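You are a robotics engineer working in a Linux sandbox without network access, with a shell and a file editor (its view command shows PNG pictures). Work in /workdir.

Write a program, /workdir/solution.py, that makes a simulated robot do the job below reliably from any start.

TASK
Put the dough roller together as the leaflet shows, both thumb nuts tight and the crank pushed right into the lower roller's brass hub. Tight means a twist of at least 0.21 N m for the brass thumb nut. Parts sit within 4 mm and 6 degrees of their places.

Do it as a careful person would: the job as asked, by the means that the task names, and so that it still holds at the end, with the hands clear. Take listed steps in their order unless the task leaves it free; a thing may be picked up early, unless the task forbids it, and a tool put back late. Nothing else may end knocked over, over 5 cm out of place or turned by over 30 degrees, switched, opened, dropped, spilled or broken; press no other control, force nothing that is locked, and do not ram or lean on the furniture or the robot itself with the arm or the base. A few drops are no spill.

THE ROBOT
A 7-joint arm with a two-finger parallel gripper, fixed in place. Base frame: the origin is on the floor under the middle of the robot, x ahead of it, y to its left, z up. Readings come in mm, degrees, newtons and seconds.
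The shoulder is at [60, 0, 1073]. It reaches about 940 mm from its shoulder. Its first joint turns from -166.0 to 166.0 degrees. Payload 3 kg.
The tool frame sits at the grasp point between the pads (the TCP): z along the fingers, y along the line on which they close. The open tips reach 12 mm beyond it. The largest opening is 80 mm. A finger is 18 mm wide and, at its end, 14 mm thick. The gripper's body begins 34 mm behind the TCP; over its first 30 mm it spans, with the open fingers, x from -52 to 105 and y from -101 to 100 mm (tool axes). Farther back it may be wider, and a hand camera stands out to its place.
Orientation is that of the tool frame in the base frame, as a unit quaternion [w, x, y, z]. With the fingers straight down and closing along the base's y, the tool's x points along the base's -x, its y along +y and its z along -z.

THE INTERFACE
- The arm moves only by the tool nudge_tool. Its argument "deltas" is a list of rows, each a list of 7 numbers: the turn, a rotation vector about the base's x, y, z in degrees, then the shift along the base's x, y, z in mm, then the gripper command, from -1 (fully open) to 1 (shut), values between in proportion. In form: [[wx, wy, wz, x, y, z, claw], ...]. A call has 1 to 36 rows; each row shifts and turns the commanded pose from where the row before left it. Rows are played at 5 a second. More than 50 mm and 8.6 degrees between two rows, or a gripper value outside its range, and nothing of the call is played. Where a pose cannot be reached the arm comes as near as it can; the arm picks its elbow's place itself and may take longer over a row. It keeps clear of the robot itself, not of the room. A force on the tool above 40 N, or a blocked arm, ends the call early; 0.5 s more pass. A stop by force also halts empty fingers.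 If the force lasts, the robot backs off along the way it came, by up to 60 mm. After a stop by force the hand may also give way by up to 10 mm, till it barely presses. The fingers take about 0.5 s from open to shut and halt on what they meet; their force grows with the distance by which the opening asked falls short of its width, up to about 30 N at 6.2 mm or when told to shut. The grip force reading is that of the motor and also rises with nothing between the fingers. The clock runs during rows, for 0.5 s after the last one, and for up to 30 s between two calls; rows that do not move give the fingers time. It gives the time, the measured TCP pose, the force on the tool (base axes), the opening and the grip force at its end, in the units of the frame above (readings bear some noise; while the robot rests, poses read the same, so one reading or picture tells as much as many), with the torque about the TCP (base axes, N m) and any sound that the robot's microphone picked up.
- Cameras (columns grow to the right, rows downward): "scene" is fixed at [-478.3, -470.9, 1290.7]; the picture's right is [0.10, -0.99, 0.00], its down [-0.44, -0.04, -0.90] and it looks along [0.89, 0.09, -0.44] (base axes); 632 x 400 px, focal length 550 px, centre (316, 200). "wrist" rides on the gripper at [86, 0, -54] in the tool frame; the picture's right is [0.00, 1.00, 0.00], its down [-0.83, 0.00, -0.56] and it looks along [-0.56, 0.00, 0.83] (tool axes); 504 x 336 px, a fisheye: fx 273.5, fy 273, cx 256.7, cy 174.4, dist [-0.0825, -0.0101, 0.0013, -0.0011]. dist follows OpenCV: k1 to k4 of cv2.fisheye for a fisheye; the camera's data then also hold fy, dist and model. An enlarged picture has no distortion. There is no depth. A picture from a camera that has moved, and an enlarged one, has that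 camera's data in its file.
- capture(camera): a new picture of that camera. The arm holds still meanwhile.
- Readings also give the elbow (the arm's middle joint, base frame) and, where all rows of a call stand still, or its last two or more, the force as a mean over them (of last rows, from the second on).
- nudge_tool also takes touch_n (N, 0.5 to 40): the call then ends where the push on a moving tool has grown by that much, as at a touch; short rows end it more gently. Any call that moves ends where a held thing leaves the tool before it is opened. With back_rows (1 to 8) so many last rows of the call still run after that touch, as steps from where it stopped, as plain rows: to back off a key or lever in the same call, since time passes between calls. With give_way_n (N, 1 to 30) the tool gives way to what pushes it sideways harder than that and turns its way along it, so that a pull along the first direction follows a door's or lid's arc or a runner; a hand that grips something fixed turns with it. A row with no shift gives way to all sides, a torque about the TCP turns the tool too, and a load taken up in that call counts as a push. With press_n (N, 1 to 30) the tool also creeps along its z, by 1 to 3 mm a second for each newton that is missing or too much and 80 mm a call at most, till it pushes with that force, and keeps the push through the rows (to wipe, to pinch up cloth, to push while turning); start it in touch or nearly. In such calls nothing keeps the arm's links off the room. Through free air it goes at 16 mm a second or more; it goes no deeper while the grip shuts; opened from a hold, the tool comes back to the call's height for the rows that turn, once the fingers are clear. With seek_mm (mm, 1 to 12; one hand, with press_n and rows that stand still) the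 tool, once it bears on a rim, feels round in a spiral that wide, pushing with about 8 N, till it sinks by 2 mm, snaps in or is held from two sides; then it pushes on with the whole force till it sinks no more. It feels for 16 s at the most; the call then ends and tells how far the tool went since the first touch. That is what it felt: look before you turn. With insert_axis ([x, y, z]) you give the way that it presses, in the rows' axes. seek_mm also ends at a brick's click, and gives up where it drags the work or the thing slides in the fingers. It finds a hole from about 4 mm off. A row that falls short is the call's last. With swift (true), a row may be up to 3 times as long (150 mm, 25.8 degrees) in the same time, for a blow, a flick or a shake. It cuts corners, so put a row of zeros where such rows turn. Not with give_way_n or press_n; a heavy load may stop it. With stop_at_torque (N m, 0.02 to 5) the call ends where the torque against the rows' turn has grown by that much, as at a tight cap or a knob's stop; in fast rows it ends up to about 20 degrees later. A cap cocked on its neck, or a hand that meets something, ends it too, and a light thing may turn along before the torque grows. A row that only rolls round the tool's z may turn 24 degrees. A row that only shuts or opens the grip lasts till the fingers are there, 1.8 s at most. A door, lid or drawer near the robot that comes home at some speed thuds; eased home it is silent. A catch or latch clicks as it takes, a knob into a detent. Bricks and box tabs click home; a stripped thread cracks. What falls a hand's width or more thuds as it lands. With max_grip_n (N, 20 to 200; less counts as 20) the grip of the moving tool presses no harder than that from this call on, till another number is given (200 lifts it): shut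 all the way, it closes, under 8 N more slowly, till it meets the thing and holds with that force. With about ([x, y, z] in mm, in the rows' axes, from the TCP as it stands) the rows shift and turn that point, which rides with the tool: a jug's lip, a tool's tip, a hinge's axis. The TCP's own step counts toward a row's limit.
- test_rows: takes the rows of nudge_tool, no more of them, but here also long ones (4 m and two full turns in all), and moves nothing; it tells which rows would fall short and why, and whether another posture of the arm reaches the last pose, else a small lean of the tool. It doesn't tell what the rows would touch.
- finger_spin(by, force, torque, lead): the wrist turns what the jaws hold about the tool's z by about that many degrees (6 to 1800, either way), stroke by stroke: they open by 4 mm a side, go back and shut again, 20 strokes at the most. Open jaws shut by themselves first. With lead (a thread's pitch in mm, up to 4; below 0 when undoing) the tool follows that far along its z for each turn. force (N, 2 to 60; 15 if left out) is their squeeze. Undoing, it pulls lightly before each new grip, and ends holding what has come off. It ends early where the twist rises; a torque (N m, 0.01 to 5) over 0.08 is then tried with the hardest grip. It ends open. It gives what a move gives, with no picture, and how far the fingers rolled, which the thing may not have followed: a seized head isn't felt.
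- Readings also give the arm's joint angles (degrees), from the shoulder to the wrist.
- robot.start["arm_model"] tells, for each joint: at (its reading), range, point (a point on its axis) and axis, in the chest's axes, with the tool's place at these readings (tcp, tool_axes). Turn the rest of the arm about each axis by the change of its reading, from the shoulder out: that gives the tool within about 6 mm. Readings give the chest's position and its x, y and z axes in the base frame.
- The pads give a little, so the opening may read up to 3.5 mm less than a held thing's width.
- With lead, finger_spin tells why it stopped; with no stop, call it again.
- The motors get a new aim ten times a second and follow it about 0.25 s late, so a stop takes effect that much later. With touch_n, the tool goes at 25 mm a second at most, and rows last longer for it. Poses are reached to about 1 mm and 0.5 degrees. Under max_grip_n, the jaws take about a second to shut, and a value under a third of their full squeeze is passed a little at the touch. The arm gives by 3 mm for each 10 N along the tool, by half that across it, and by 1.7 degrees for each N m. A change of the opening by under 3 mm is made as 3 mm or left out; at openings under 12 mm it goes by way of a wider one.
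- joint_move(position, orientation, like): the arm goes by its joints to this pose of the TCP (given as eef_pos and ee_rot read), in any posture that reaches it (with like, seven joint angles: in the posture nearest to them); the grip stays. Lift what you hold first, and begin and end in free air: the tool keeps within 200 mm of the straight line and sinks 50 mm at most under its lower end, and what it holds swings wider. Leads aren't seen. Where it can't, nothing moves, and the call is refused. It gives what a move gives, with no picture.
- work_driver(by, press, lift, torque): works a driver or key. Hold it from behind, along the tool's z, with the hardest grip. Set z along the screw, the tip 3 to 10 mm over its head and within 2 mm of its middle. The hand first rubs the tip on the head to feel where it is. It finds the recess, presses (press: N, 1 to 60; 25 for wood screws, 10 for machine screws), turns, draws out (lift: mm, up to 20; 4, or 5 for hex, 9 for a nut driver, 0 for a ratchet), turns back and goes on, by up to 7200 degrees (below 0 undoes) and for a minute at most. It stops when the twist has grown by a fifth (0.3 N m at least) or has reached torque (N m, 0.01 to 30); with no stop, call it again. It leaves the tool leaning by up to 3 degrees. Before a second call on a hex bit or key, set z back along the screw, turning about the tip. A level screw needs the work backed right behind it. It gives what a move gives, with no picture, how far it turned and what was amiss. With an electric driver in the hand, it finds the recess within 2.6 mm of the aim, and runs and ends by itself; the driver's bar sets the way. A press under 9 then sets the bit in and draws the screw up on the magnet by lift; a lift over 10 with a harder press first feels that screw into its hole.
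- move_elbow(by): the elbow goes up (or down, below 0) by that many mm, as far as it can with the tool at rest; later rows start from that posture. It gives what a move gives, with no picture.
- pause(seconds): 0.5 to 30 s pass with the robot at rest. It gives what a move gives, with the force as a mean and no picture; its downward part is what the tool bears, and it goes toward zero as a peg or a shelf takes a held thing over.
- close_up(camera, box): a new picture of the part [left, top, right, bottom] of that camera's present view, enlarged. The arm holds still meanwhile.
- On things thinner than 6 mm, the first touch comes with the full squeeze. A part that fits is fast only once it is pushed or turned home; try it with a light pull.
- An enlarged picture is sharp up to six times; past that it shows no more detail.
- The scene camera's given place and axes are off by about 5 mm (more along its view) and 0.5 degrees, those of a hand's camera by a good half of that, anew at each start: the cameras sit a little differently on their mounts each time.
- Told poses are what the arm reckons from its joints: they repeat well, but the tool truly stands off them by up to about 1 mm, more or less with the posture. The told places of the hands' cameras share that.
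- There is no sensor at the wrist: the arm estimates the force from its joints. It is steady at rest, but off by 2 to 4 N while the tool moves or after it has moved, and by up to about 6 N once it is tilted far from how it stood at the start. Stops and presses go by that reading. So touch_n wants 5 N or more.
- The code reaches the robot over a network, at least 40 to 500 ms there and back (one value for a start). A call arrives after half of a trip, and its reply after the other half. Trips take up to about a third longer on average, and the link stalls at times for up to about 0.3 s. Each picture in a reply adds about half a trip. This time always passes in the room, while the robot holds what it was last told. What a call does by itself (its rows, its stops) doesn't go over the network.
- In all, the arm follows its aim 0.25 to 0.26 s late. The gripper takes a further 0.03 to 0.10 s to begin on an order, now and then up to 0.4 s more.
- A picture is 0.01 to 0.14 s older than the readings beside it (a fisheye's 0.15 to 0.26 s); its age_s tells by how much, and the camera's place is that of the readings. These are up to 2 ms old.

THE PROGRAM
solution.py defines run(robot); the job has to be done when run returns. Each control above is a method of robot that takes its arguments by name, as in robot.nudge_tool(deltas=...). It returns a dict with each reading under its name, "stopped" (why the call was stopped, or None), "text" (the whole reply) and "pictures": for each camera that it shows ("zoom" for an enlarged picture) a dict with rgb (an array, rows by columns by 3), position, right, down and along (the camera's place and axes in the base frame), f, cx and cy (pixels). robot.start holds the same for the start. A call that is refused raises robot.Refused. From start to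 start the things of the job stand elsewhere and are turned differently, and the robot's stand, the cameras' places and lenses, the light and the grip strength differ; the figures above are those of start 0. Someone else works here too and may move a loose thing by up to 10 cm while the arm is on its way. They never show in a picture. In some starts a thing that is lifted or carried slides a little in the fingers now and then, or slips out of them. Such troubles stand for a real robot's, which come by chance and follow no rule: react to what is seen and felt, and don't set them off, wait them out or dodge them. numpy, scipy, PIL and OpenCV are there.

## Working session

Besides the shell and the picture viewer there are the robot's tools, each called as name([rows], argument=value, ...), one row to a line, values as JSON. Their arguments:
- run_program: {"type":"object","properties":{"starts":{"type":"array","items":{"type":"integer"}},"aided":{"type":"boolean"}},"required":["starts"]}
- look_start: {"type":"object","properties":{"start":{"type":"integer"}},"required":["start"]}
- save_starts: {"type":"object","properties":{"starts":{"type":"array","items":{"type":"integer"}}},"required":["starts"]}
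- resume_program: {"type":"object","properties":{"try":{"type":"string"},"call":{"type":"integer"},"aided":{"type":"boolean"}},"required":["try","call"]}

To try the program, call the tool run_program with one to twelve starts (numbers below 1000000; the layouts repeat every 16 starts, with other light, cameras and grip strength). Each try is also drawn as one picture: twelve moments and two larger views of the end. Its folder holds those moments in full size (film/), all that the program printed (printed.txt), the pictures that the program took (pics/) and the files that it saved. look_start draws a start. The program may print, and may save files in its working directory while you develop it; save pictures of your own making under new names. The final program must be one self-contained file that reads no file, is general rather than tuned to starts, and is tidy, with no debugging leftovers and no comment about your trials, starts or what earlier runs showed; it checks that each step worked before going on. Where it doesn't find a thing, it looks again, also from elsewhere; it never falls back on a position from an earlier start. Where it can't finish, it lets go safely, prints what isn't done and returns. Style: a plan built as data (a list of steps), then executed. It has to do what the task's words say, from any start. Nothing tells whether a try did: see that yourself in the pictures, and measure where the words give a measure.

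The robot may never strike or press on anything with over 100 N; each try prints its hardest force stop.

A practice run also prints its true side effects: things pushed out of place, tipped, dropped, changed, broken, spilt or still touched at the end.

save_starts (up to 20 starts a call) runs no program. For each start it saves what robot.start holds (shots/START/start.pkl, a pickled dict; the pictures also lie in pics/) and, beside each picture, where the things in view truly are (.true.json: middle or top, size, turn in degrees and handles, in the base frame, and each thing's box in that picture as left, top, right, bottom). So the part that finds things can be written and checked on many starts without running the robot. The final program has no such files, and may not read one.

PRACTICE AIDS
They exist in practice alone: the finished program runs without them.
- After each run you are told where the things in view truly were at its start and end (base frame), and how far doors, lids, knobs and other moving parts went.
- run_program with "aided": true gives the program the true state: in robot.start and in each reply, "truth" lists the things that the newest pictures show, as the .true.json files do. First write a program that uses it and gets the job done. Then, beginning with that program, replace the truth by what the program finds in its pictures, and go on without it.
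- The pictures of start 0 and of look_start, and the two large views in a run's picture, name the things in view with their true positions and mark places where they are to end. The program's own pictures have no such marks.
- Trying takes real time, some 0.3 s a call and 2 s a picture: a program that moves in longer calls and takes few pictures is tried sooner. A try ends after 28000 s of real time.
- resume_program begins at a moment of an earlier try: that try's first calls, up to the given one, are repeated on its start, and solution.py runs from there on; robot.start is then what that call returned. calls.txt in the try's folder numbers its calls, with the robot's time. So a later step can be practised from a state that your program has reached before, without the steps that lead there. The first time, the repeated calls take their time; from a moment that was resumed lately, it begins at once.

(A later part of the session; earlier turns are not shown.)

run_program(starts=[0,1,2,3,4,5,6,7,8,9,10,11], aided=true)

```text
start 0: the program ran to its end; ended at 1086 s after 282 calls; force stops 0; side effects: none; picture: runs/044_start0/film.png
truly, at the start (base frame, mm): dough roller frame middle [481.0, -386.0, 831.0], turned -129.0 degrees; steel flour pan middle [358.0, -618.0, 750.0], turned -169.0 degrees; cream bearing block middle [546.0, -158.0, 763.0], turned 107.0 degrees; cream bearing block middle [392.0, -132.0, 763.0], turned 51.0 degrees; cream bearing block middle [547.0, -65.0, 763.0], turned 126.0 degrees; cream bearing block middle [622.0, -83.0, 763.0], turned 170.0 degrees; black pressure pad middle [384.0, -277.0, 748.0], turned 144.0 degrees; black pressure pad middle [470.0, -56.0, 748.0], turned -122.0 degrees; drive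 roller middle [645.0, -158.0, 768.0], turned -134.0 degrees; plain roller middle [707.0, -200.0, 768.0], turned -134.0 degrees; green bridge plate middle [237.0, -534.0, 752.0], turned -138.0 degrees; crank with a red handle middle [292.0, -342.0, 748.0], turned 127.0 degrees; brass thumb nut middle [203.0, -421.0, 748.0], turned -36.0 degrees; brass thumb nut middle [147.0, -516.0, 748.0], turned 116.0 degrees; wooden roller cradle middle [679.0, -174.0, 755.0], turned -134.0 degrees
truly, at the end (base frame, mm): dough roller frame middle [481.0, -386.0, 831.0], turned -129.0 degrees; steel flour pan middle [386.0, -491.0, 786.0], turned -45.0 degrees; cream bearing block middle [546.0, -158.0, 763.0], turned 107.0 degrees; cream bearing block middle [392.0, -132.0, 763.0], turned 51.0 degrees; cream bearing block middle [547.0, -65.0, 763.0], turned 126.0 degrees; cream bearing block middle [622.0, -83.0, 763.0], turned 170.0 degrees; black pressure pad middle [384.0, -277.0, 748.0], turned 144.0 degrees; black pressure pad middle [470.0, -56.0, 748.0], turned -122.0 degrees; drive roller middle [645.0, -158.0, 768.0], turned -134.0 degrees; plain roller middle [707.0, -200.0, 768.0], turned -134.0 degrees; green bridge plate middle [236.0, -534.0, 752.0], turned -138.0 degrees; crank with a red handle middle [292.0, -342.0, 748.0], turned 127.0 degrees; brass thumb nut middle [203.0, -421.0, 748.0], turned -36.0 degrees; brass thumb nut middle [147.0, -516.0, 748.0], turned 116.0 degrees; leaflet middle [739.0, -518.0, 873.0], turned -130.0 degrees
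flour pan onto the base: the flour pan slipped out of the fingers
flour pan onto the base: no flour pan is to be seen
flour pan onto the base: no flour pan is to be seen
flour pan onto the base: no flour pan is to be seen
flour pan onto the base: given up (test)
flour pan onto the base: given up (test)
flour pan onto the base: given up (test)
flour pan onto the base: given up (test)
Not done: flour pan onto the base; look at the frame with the pan; first lower bearing block; second lower bearing block; drive roller; turn its socket within the hand's reach; look at the frame with one roller; first upper bearing block; second upper bearing block; plain roller; look at the frame with both rollers; first pressure pad; second pressure pad; bridge plate; look at the frame with the plate; first thumb nut; second thumb nut; look at the frame with the nuts; crank into the brass hub

start 1: the program crashed; ended at 1165 s after 342 calls; force stops 0; side effects: none; picture: runs/044_start1/film.png
truly, at the start (base frame, mm): dough roller frame middle [403.0, 382.0, 831.0], turned -31.0 degrees; steel flour pan middle [628.0, 249.0, 750.0], turned -11.0 degrees; cream bearing block middle [252.0, 303.0, 763.0], turned 172.0 degrees; cream bearing block middle [154.0, 306.0, 763.0], turned 19.0 degrees; cream bearing block middle [293.0, 260.0, 763.0], turned 80.0 degrees; cream bearing block middle [58.0, 414.0, 763.0], turned 143.0 degrees; black pressure pad middle [191.0, 405.0, 748.0], turned 71.0 degrees; black pressure pad middle [108.0, 462.0, 748.0], turned 67.0 degrees; drive roller middle [227.0, 581.0, 768.0], turned -57.0 degrees; plain roller middle [282.0, 633.0, 768.0], turned -57.0 degrees; green bridge plate middle [527.0, 152.0, 752.0], turned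 -45.0 degrees; crank with a red handle middle [364.0, 167.0, 748.0], turned -67.0 degrees; brass thumb nut middle [440.0, 14.0, 748.0], turned -27.0 degrees; brass thumb nut middle [507.0, -19.0, 748.0], turned 44.0 degrees; wooden roller cradle middle [250.0, 612.0, 755.0], turned -57.0 degrees; leaflet middle [611.0, 585.0, 873.0], turned -52.0 degrees
truly, at the end (base frame, mm): dough roller frame middle [403.0, 382.0, 831.0], turned -31.0 degrees; steel flour pan middle [404.0, 382.0, 773.0], turned -31.0 degrees; cream bearing block middle [330.0, 425.0, 814.0], turned 150.0 degrees; cream bearing block middle [477.0, 339.0, 861.0], turned -31.0 degrees; black pressure pad middle [191.0, 405.0, 748.0], turned 71.0 degrees; black pressure pad middle [107.0, 462.0, 748.0], turned 67.0 degrees; drive roller middle [415.0, 375.0, 830.0], turned -31.0 degrees; plain roller middle [282.0, 633.0, 768.0], turned -56.0 degrees; green bridge plate middle [527.0, 152.0, 752.0], turned -45.0 degrees; crank with a red handle middle [364.0, 167.0, 748.0], turned -67.0 degrees; brass thumb nut middle [440.0, 14.0, 748.0], turned -27.0 degrees; brass thumb nut middle [507.0, -19.0, 748.0], turned 44.0 degrees; leaflet middle [611.0, 585.0, 873.0], turned -52.0 degrees; wooden roller cradle middle [251.0, 612.0, 755.0], turned -56.0 degrees
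first lower bearing block: the bearing block slipped out of the fingers
second upper bearing block: the bearing block slipped out of the fingers
second upper bearing block: the bearing block is not where it was
Traceback (most recent call last):
  File "solution.py", line 2061, in run
    try: _run(Spy(robot))
         ~~~~^^^^^^^^^^^^
  File "solution.py", line 1980, in run
    if not job.carry_out(step):
           ~~~~~~~~~~~~~^^^^^^
  File "solution.py", line 2109, in _carry
    return _carry0(self, step)
  File "solution.py", line 2033, in new
    try: r = old(self, *a, **k)
             ~~~^^^^^^^^^^^^^^^
  File "solution.py", line 2033, in new
    try: r = old(self, *a, **k)
             ~~~^^^^^^^^^^^^^^^
  File "solution.py", line 1957, in carry_out
    getattr(self, step.action)(step)
    ~~~~~~~~~~~~~~~~~~~~~~~~~~^^^^^^
  File "solution.py", line 2033, in new
    try: r = old(self, *a, **k)
             ~~~^^^^^^^^^^^^^^^
  File "solution.py", line 1751, in put_in
    self.fetch(step)
    ~~~~~~~~~~^^^^^^
  File "solution.py", line 1651, in fetch
    if not self.inspect(parts[0]):
           ~~~~~~~~~~~~^^^^^^^^^^
  File "solution.py", line 2033, in new
    try: r = old(self, *a, **k)
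             ~~~^^^^^^^^^^^^^^^
  File "solution.py", line 1554, in inspect
    fits.append(locate(kind.seen(pose), pose, views, spans, world.near(middle, thing), pivot, step, tries=6))
                ~~~~~~^^^^^^^^^^^^^^^^^^^^^^^^^^^^^^^^^^^^^^^^^^^^^^^^^^^^^^^^^^^^^^^^^^^^^^^^^^^^^^^^^^^^^^
  File "solution.py", line 2007, in locate
    n = draw(views[0], [(shape, f.pose)], who + '_' + name, others) if who != 'refine' else 0
             ~~~~~^^^
IndexError: list index out of range

start 2: the program ran to its end; ended at 1899 s after 632 calls; force stops 0; side effects: none; picture: runs/044_start2/film.png
truly, at the start (base frame, mm): dough roller frame middle [414.0, 541.0, 831.0], turned -45.0 degrees; steel flour pan middle [732.0, 488.0, 750.0], turned -123.0 degrees; cream bearing block middle [257.0, 487.0, 763.0], turned -12.0 degrees; cream bearing block middle [127.0, 698.0, 763.0], turned 2.0 degrees; cream bearing block middle [389.0, 732.0, 763.0], turned -64.0 degrees; cream bearing block middle [477.0, 669.0, 763.0], turned 2.0 degrees; black pressure pad middle [110.0, 584.0, 748.0], turned 69.0 degrees; black pressure pad middle [223.0, 617.0, 748.0], turned 14.0 degrees; drive roller middle [194.0, 774.0, 768.0], turned -54.0 degrees; plain roller middle [247.0, 827.0, 768.0], turned -54.0 degrees; green bridge plate middle [552.0, 303.0, 752.0], turned -40.0 degrees; crank with a red handle middle [321.0, 397.0, 748.0], turned -120.0 degrees; brass thumb nut middle [570.0, 167.0, 748.0], turned -52.0 degrees; brass thumb nut middle [753.0, 256.0, 748.0], turned -33.0 degrees
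truly, at the end (base frame, mm): dough roller frame middle [414.0, 541.0, 831.0], turned -45.0 degrees; steel flour pan middle [416.0, 540.0, 773.0], turned -45.0 degrees; cream bearing block middle [353.0, 602.0, 814.0], turned 135.0 degrees; cream bearing block middle [474.0, 481.0, 814.0], turned 135.0 degrees; cream bearing block middle [474.0, 480.0, 861.0], turned -45.0 degrees; cream bearing block middle [353.0, 601.0, 861.0], turned -45.0 degrees; black pressure pad middle [353.0, 601.0, 893.0], turned -45.0 degrees; black pressure pad middle [473.0, 481.0, 893.0], turned -45.0 degrees; drive roller middle [421.0, 533.0, 830.0], turned -45.0 degrees; plain roller middle [412.0, 542.0, 877.0], turned -45.0 degrees; green bridge plate middle [414.0, 541.0, 913.0], turned -45.0 degrees; crank with a red handle middle [512.0, 440.0, 802.0], turned -47.0 degrees; brass thumb nut middle [492.0, 499.0, 922.0], turned -84.0 degrees; brass thumb nut middle [335.0, 583.0, 923.0], turned 175.0 degrees
second lower bearing block: the bearing block is not where it was
second lower bearing block: the bearing block slipped out of the fingers
plain roller: the plain roller slipped out of the fingers
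first thumb nut: the thumb nut slipped out of the fingers
The dough roller is put together.

start 3: the program did not end by itself; ended at 228 s after 98 calls; force stops 0; side effects: none; picture: runs/044_start3/film.png
truly, at the start (base frame, mm): dough roller frame middle [385.0, 435.0, 831.0], turned -42.0 degrees; steel flour pan middle [653.0, 356.0, 750.0], turned -41.0 degrees; cream bearing block middle [120.0, 439.0, 763.0], turned -96.0 degrees; cream bearing block middle [24.0, 566.0, 763.0], turned -130.0 degrees; cream bearing block middle [487.0, 520.0, 763.0], turned -128.0 degrees; cream bearing block middle [289.0, 316.0, 763.0], turned -153.0 degrees; black pressure pad middle [233.0, 368.0, 748.0], turned -156.0 degrees; black pressure pad middle [178.0, 416.0, 748.0], turned 28.0 degrees; drive roller middle [190.0, 632.0, 768.0], turned -51.0 degrees; plain roller middle [240.0, 688.0, 768.0], turned -51.0 degrees; green bridge plate middle [556.0, 206.0, 752.0], turned -41.0 degrees; crank with a red handle middle [415.0, 179.0, 748.0], turned -137.0 degrees; brass thumb nut middle [516.0, 129.0, 748.0], turned 7.0 degrees; brass thumb nut middle [609.0, 47.0, 748.0], turned -145.0 degrees
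truly, at the end (base frame, mm): dough roller frame middle [385.0, 435.0, 831.0], turned -42.0 degrees; steel flour pan middle [385.0, 435.0, 773.0], turned 137.0 degrees; cream bearing block middle [120.0, 439.0, 763.0], turned -96.0 degrees; cream bearing block middle [447.0, 378.0, 814.0], turned -43.0 degrees; cream bearing block middle [487.0, 520.0, 763.0], turned -128.0 degrees; cream bearing block middle [289.0, 316.0, 763.0], turned -153.0 degrees; black pressure pad middle [233.0, 368.0, 748.0], turned -156.0 degrees; black pressure pad middle [178.0, 416.0, 748.0], turned 28.0 degrees; drive roller middle [190.0, 632.0, 768.0], turned -51.0 degrees; plain roller middle [240.0, 688.0, 768.0], turned -51.0 degrees; green bridge plate middle [556.0, 206.0, 752.0], turned -41.0 degrees; crank with a red handle middle [415.0, 179.0, 748.0], turned -137.0 degrees; brass thumb nut middle [516.0, 129.0, 748.0], turned 7.0 degrees; brass thumb nut middle [609.0, 47.0, 748.0], turned -145.0 degrees; leaflet middle [529.0, 719.0, 873.0], turned -55.0 degrees; wooden roller cradle middle [210.0, 664.0, 755.0], turned -51.0 degrees

start 4: the program ran to its end; ended at 1731 s after 609 calls; force stops 0; side effects: none; picture: runs/044_start4/film.png
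truly, at the start (base frame, mm): dough roller frame middle [396.0, 528.0, 831.0], turned -57.0 degrees; steel flour pan middle [754.0, 415.0, 750.0], turned 177.0 degrees; cream bearing block middle [243.0, 398.0, 763.0], turned -90.0 degrees; cream bearing block middle [137.0, 482.0, 763.0], turned -148.0 degrees; cream bearing block middle [12.0, 618.0, 763.0], turned -21.0 degrees; cream bearing block middle [81.0, 636.0, 763.0], turned -105.0 degrees; black pressure pad middle [209.0, 507.0, 748.0], turned 82.0 degrees; black pressure pad middle [7.0, 706.0, 748.0], turned -152.0 degrees; drive roller middle [222.0, 728.0, 768.0], turned -53.0 degrees; plain roller middle [273.0, 783.0, 768.0], turned -53.0 degrees; green bridge plate middle [548.0, 287.0, 752.0], turned -27.0 degrees; crank with a red handle middle [403.0, 257.0, 748.0], turned 137.0 degrees; brass thumb nut middle [506.0, 164.0, 748.0], turned -52.0 degrees; brass thumb nut middle [651.0, 134.0, 748.0], turned -23.0 degrees
truly, at the end (base frame, mm): dough roller frame middle [396.0, 528.0, 831.0], turned -57.0 degrees; steel flour pan middle [397.0, 526.0, 773.0], turned 123.0 degrees; cream bearing block middle [349.0, 599.0, 814.0], turned -57.0 degrees; cream bearing block middle [442.0, 457.0, 814.0], turned -57.0 degrees; cream bearing block middle [442.0, 457.0, 861.0], turned -57.0 degrees; black pressure pad middle [443.0, 457.0, 893.0], turned 123.0 degrees; drive roller middle [401.0, 519.0, 830.0], turned -57.0 degrees; plain roller middle [396.0, 528.0, 877.0], turned -57.0 degrees; green bridge plate middle [395.0, 528.0, 913.0], turned 123.0 degrees; crank with a red handle middle [473.0, 410.0, 802.0], turned -58.0 degrees; brass thumb nut middle [327.0, 585.0, 923.0],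 turned -166.0 degrees; brass thumb nut middle [464.0, 471.0, 922.0], turned -29.0 degrees
first lower bearing block: the bearing block is not where it was
first upper bearing block: the bearing block slipped out of the fingers
second pressure pad: the pressure pad slipped out of the fingers
second thumb nut: the thumb nut slipped out of the fingers
The dough roller is put together.

start 5: the program ran to its end; ended at 1701 s after 583 calls; force stops 0; side effects: none; picture: runs/044_start5/film.png
truly, at the start (base frame, mm): dough roller frame middle [332.0, 382.0, 831.0], turned -44.0 degrees; steel flour pan middle [510.0, 226.0, 750.0], turned 132.0 degrees; cream bearing block middle [140.0, 439.0, 763.0], turned -143.0 degrees; cream bearing block middle [387.0, 596.0, 763.0], turned -142.0 degrees; cream bearing block middle [425.0, 548.0, 763.0], turned 174.0 degrees; cream bearing block middle [33.0, 441.0, 763.0], turned 98.0 degrees; black pressure pad middle [187.0, 552.0, 748.0], turned -50.0 degrees; black pressure pad middle [127.0, 595.0, 748.0], turned -131.0 degrees; drive roller middle [179.0, 665.0, 768.0], turned -53.0 degrees; plain roller middle [231.0, 720.0, 768.0], turned -53.0 degrees; green bridge plate middle [432.0, 119.0, 752.0], turned -53.0 degrees; crank with a red handle middle [277.0, 229.0, 748.0], turned -169.0 degrees; brass thumb nut middle [605.0, 95.0, 748.0], turned -14.0 degrees; brass thumb nut middle [639.0, 28.0, 748.0], turned -127.0 degrees
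truly, at the end (base frame, mm): dough roller frame middle [332.0, 382.0, 831.0], turned -44.0 degrees; steel flour pan middle [332.0, 382.0, 773.0], turned -44.0 degrees; cream bearing block middle [271.0, 442.0, 814.0], turned 136.0 degrees; cream bearing block middle [271.0, 442.0, 861.0], turned 136.0 degrees; cream bearing block middle [393.0, 323.0, 814.0], turned -44.0 degrees; cream bearing block middle [393.0, 323.0, 861.0], turned -44.0 degrees; black pressure pad middle [272.0, 442.0, 893.0], turned -43.0 degrees; black pressure pad middle [393.0, 323.0, 893.0], turned 136.0 degrees; drive roller middle [340.0, 374.0, 830.0], turned -44.0 degrees; plain roller middle [332.0, 383.0, 877.0], turned -44.0 degrees; green bridge plate middle [332.0, 382.0, 913.0], turned -44.0 degrees; crank with a red handle middle [432.0, 282.0, 802.0], turned -46.0 degrees; brass thumb nut middle [253.0, 423.0, 923.0], turned 23.0 degrees; brass thumb nut middle [411.0, 342.0, 922.0], turned 4.0 degrees
flour pan onto the base: the flour pan slipped out of the fingers
second upper bearing block: the bearing block slipped out of the fingers
bridge plate: the bridge plate slipped out of the fingers
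The dough roller is put together.

start 6: the program ran to its end; ended at 1820 s after 647 calls; force stops 0; side effects: none; picture: runs/044_start6/film.png
truly, at the start (base frame, mm): dough roller frame middle [459.0, 430.0, 831.0], turned 49.0 degrees; steel flour pan middle [827.0, 334.0, 750.0], turned -47.0 degrees; cream bearing block middle [237.0, 573.0, 763.0], turned -73.0 degrees; cream bearing block middle [191.0, 670.0, 763.0], turned -66.0 degrees; cream bearing block middle [96.0, 684.0, 763.0], turned -143.0 degrees; cream bearing block middle [535.0, 581.0, 763.0], turned 54.0 degrees; black pressure pad middle [230.0, 489.0, 748.0], turned 29.0 degrees; black pressure pad middle [380.0, 536.0, 748.0], turned -114.0 degrees; drive roller middle [368.0, 640.0, 768.0], turned -46.0 degrees; plain roller middle [413.0, 700.0, 768.0], turned -46.0 degrees; green bridge plate middle [720.0, 160.0, 752.0], turned 126.0 degrees; crank with a red handle middle [582.0, 295.0, 748.0], turned -161.0 degrees; brass thumb nut middle [477.0, 218.0, 748.0], turned -24.0 degrees; brass thumb nut middle [558.0, 195.0, 748.0], turned 115.0 degrees
truly, at the end (base frame, mm): dough roller frame middle [459.0, 430.0, 831.0], turned 49.0 degrees; steel flour pan middle [459.0, 430.0, 773.0], turned -131.0 degrees; cream bearing block middle [403.0, 366.0, 814.0], turned -131.0 degrees; cream bearing block middle [515.0, 495.0, 814.0], turned -131.0 degrees; cream bearing block middle [516.0, 494.0, 861.0], turned -131.0 degrees; cream bearing block middle [403.0, 366.0, 861.0], turned 49.0 degrees; black pressure pad middle [516.0, 494.0, 893.0], turned 49.0 degrees; drive roller middle [466.0, 438.0, 830.0], turned 49.0 degrees; plain roller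 middle [460.0, 431.0, 877.0], turned -131.0 degrees; green bridge plate middle [459.0, 430.0, 913.0], turned 49.0 degrees; crank with a red handle middle [554.0, 535.0, 802.0], turned 48.0 degrees; brass thumb nut middle [423.0, 349.0, 923.0], turned -57.0 degrees; brass thumb nut middle [495.0, 511.0, 922.0], turned -162.0 degrees; leaflet middle [686.0, 689.0, 873.0], turned -43.0 degrees; wooden roller cradle middle [386.0, 675.0, 755.0], turned -46.0 degrees
first lower bearing block: the arm does not get to a pose
second upper bearing block: the bearing block can't be fitted the way it is held
plain roller: the plain roller slipped out of the fingers
first thumb nut: the thumb nut slipped out of the fingers
The dough roller is put together.

start 7: the program ran to its end; ended at 2134 s after 712 calls; force stops 0; side effects: none; picture: runs/044_start7/film.png
truly, at the start (base frame, mm): dough roller frame middle [348.0, 360.0, 831.0], turned -51.0 degrees; steel flour pan middle [659.0, 253.0, 750.0], turned -46.0 degrees; cream bearing block middle [309.0, 202.0, 763.0], turned 164.0 degrees; cream bearing block middle [455.0, 468.0, 763.0], turned -4.0 degrees; cream bearing block middle [219.0, 290.0, 763.0], turned -180.0 degrees; cream bearing block middle [386.0, 569.0, 763.0], turned -102.0 degrees; black pressure pad middle [145.0, 388.0, 748.0], turned 154.0 degrees; black pressure pad middle [40.0, 562.0, 748.0], turned 19.0 degrees; drive roller middle [170.0, 571.0, 768.0], turned -32.0 degrees; plain roller middle [200.0, 640.0, 768.0], turned -32.0 degrees; green bridge plate middle [538.0, 177.0, 752.0], turned -44.0 degrees; crank with a red handle middle [395.0, 140.0, 748.0], turned 19.0 degrees; brass thumb nut middle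 [521.0, 54.0, 748.0], turned 83.0 degrees; brass thumb nut middle [598.0, -22.0, 748.0], turned 151.0 degrees; wooden roller cradle middle [179.0, 608.0, 755.0], turned -32.0 degrees
truly, at the end (base frame, mm): dough roller frame middle [348.0, 360.0, 831.0], turned -51.0 degrees; steel flour pan middle [349.0, 359.0, 773.0], turned 129.0 degrees; cream bearing block middle [401.0, 294.0, 861.0], turned -51.0 degrees; cream bearing block middle [294.0, 426.0, 814.0], turned 129.0 degrees; cream bearing block middle [401.0, 294.0, 814.0], turned 129.0 degrees; black pressure pad middle [402.0, 294.0, 893.0], turned 129.0 degrees; drive roller middle [356.0, 350.0, 830.0], turned -51.0 degrees; plain roller middle [347.0, 361.0, 877.0], turned 129.0 degrees; green bridge plate middle [348.0, 360.0, 913.0], turned 129.0 degrees; crank with a red handle middle [395.0, 140.0, 748.0], turned 19.0 degrees; brass thumb nut middle [578.0, 44.0, 754.0], turned -30.0 degrees; brass thumb nut middle [422.0, 310.0, 922.0], turned -1.0 degrees
second lower bearing block: the bearing block slipped out of the fingers
first pressure pad: the pressure pad slipped out of the fingers
second thumb nut: the thumb nut slipped out of the fingers
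second thumb nut: the hand can't get at the thumb nut
second thumb nut: the thumb nut slipped out of the fingers
second thumb nut: the fingers met something on their way to the thumb nut
second thumb nut: given up (test)
second thumb nut: given up (test)
second thumb nut: given up (test)
second thumb nut: given up (test)
Not done: second thumb nut; look at the frame with the nuts; crank into the brass hub

start 8: the program ran to its end; ended at 1217 s after 322 calls; force stops 0; side effects: none; picture: runs/044_start8/film.png
truly, at the start (base frame, mm): dough roller frame middle [430.0, 446.0, 831.0], turned 136.0 degrees; steel flour pan middle [778.0, 283.0, 750.0], turned -64.0 degrees; cream bearing block middle [462.0, 571.0, 763.0], turned -60.0 degrees; cream bearing block middle [191.0, 498.0, 763.0], turned -95.0 degrees; cream bearing block middle [349.0, 348.0, 763.0], turned 8.0 degrees; cream bearing block middle [309.0, 388.0, 763.0], turned -52.0 degrees; black pressure pad middle [239.0, 568.0, 748.0], turned -59.0 degrees; black pressure pad middle [241.0, 468.0, 748.0], turned -114.0 degrees; drive roller middle [258.0, 655.0, 768.0], turned -43.0 degrees; plain roller middle [299.0, 718.0, 768.0], turned -43.0 degrees; green bridge plate middle [571.0, 247.0, 752.0], turned -41.0 degrees; crank with a red handle middle [428.0, 202.0, 748.0], turned -45.0 degrees; brass thumb nut middle [567.0, 92.0, 748.0], turned -59.0 degrees; brass thumb nut middle [716.0, 127.0, 748.0], turned -121.0 degrees
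truly, at the end (base frame, mm): dough roller frame middle [430.0, 446.0, 831.0], turned 136.0 degrees; steel flour pan middle [433.0, 444.0, 773.0], turned -44.0 degrees; cream bearing block middle [462.0, 571.0, 763.0], turned -60.0 degrees; cream bearing block middle [491.0, 387.0, 814.0], turned -44.0 degrees; cream bearing block middle [369.0, 505.0, 814.0], turned -45.0 degrees; cream bearing block middle [309.0, 388.0, 763.0], turned -52.0 degrees; black pressure pad middle [239.0, 568.0, 748.0], turned -59.0 degrees; black pressure pad middle [241.0, 468.0, 748.0], turned -114.0 degrees; drive roller middle [440.0, 475.0, 848.0], turned 133.0 degrees; plain roller middle [299.0, 718.0, 768.0], turned -43.0 degrees; green bridge plate middle [571.0, 247.0, 752.0], turned -41.0 degrees; crank with a red handle middle [428.0, 202.0, 748.0], turned -45.0 degrees; brass thumb nut middle [567.0, 92.0, 748.0], turned -59.0 degrees; brass thumb nut middle [716.0, 127.0, 748.0], turned -121.0 degrees
drive roller: the drive roller slipped out of the fingers
drive roller: no drive roller is to be seen
drive roller: no drive roller is to be seen
drive roller: no drive roller is to be seen
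drive roller: given up (test)
drive roller: given up (test)
drive roller: given up (test)
drive roller: given up (test)
Not done: drive roller; turn its socket within the hand's reach; look at the frame with one roller; first upper bearing block; second upper bearing block; plain roller; look at the frame with both rollers; first pressure pad; second pressure pad; bridge plate; look at the frame with the plate; first thumb nut; second thumb nut; look at the frame with the nuts; crank into the brass hub

start 9: the simulator could not run this start; take another

start 10: the simulator could not run this start; take another

start 11: the program ran to its end; ended at 2079 s after 689 calls; force stops 0; side effects: none; picture: runs/044_start11/film.png
truly, at the start (base frame, mm): dough roller frame middle [496.0, 473.0, 831.0], turned 40.0 degrees; steel flour pan middle [756.0, 258.0, 750.0], turned -47.0 degrees; cream bearing block middle [427.0, 599.0, 763.0], turned 29.0 degrees; cream bearing block middle [276.0, 531.0, 763.0], turned -170.0 degrees; cream bearing block middle [373.0, 359.0, 763.0], turned -146.0 degrees; cream bearing block middle [87.0, 619.0, 763.0], turned 33.0 degrees; black pressure pad middle [282.0, 382.0, 748.0], turned -160.0 degrees; black pressure pad middle [149.0, 535.0, 748.0], turned -87.0 degrees; drive roller middle [284.0, 669.0, 768.0], turned -59.0 degrees; plain roller middle [341.0, 718.0, 768.0], turned -59.0 degrees; green bridge plate middle [554.0, 245.0, 752.0], turned -42.0 degrees; crank with a red handle middle [415.0, 254.0, 748.0], turned 134.0 degrees; brass thumb nut middle [471.0, 165.0, 748.0], turned -57.0 degrees; brass thumb nut middle [658.0, 160.0, 748.0], turned -140.0 degrees
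truly, at the end (base frame, mm): dough roller frame middle [471.0, 452.0, 831.0], turned 39.0 degrees; steel flour pan middle [471.0, 451.0, 773.0], turned 39.0 degrees; cream bearing block middle [537.0, 506.0, 814.0], turned -141.0 degrees; cream bearing block middle [405.0, 397.0, 861.0], turned -141.0 degrees; cream bearing block middle [537.0, 506.0, 861.0], turned -141.0 degrees; cream bearing block middle [405.0, 397.0, 814.0], turned 39.0 degrees; black pressure pad middle [406.0, 398.0, 893.0], turned -141.0 degrees; black pressure pad middle [537.0, 506.0, 893.0], turned 39.0 degrees; drive roller middle [480.0, 458.0, 830.0], turned 39.0 degrees; plain roller middle [471.0, 451.0, 877.0], turned -141.0 degrees; green bridge plate middle [471.0, 451.0, 913.0], turned 39.0 degrees; crank with a red handle middle [582.0, 539.0, 802.0], turned 38.0 degrees; brass thumb nut middle [422.0, 378.0, 923.0], turned 87.0 degrees; brass thumb nut middle [520.0, 526.0, 922.0], turned 157.0 degrees; leaflet middle [693.0, 648.0, 873.0], turned -47.0 degrees; wooden roller cradle middle [308.0, 699.0, 755.0], turned -59.0 degrees
second lower bearing block: the bearing block slipped out of the fingers
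plain roller: the plain roller slipped out of the fingers
first thumb nut: the thumb nut slipped out of the fingers
second thumb nut: the thumb nut slipped out of the fingers
The dough roller is put together.
```

```bash
cd /workdir; ls runs | grep 044; tail -5 runs/044_start3/log.txt | cut -c1-200; cat runs/044_start3/printed.txt; tail -3 runs/044_start9/log.txt runs/044_start10/log.txt | cut -c1-200; dmesg 2>/dev/null | tail -5; cat /sys/fs/cgroup/memory.events /sys/fs/cgroup/memory.peak /sys/fs/cgroup/memory.max 2>/dev/null; df -h /workdir /tmp; du -sh runs
```

```text
044_start0
044_start1
044_start10
044_start11
044_start2
044_start3
044_start4
044_start5
044_start6
044_start7
044_start8
044_start9
 260     sight bearing block o7 sup 0.94 n 500 d [-2.   1.3  0.2 -0.  -0.  -3.5] at [ 23.6 565.5 763.8] 50 up [ 0. -0.  1.]
 266   took True gap 24.8
 291     check_grasp bearing block o8 sup 0.84 n 496 d [-0.4 -0.3 -0.5  0.   0.2  0. ]
 291     fit frame sup 0.80 n 359 d [ 0.5 -0.5 -0.1 -0.   0.  -0. ]
 331   inserted [ 1.2 -0.5 36.4 -0.3 -0.2  0. ] F [-1.4, -0.7, 2.1]
Filesystem      Size  Used Avail Use% Mounted on
/dev/vda        252G  4.9G   77G   6% /
/dev/vda        252G  4.9G   77G   6% /
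3.4G	runstail: option used in invalid context -- 3
```

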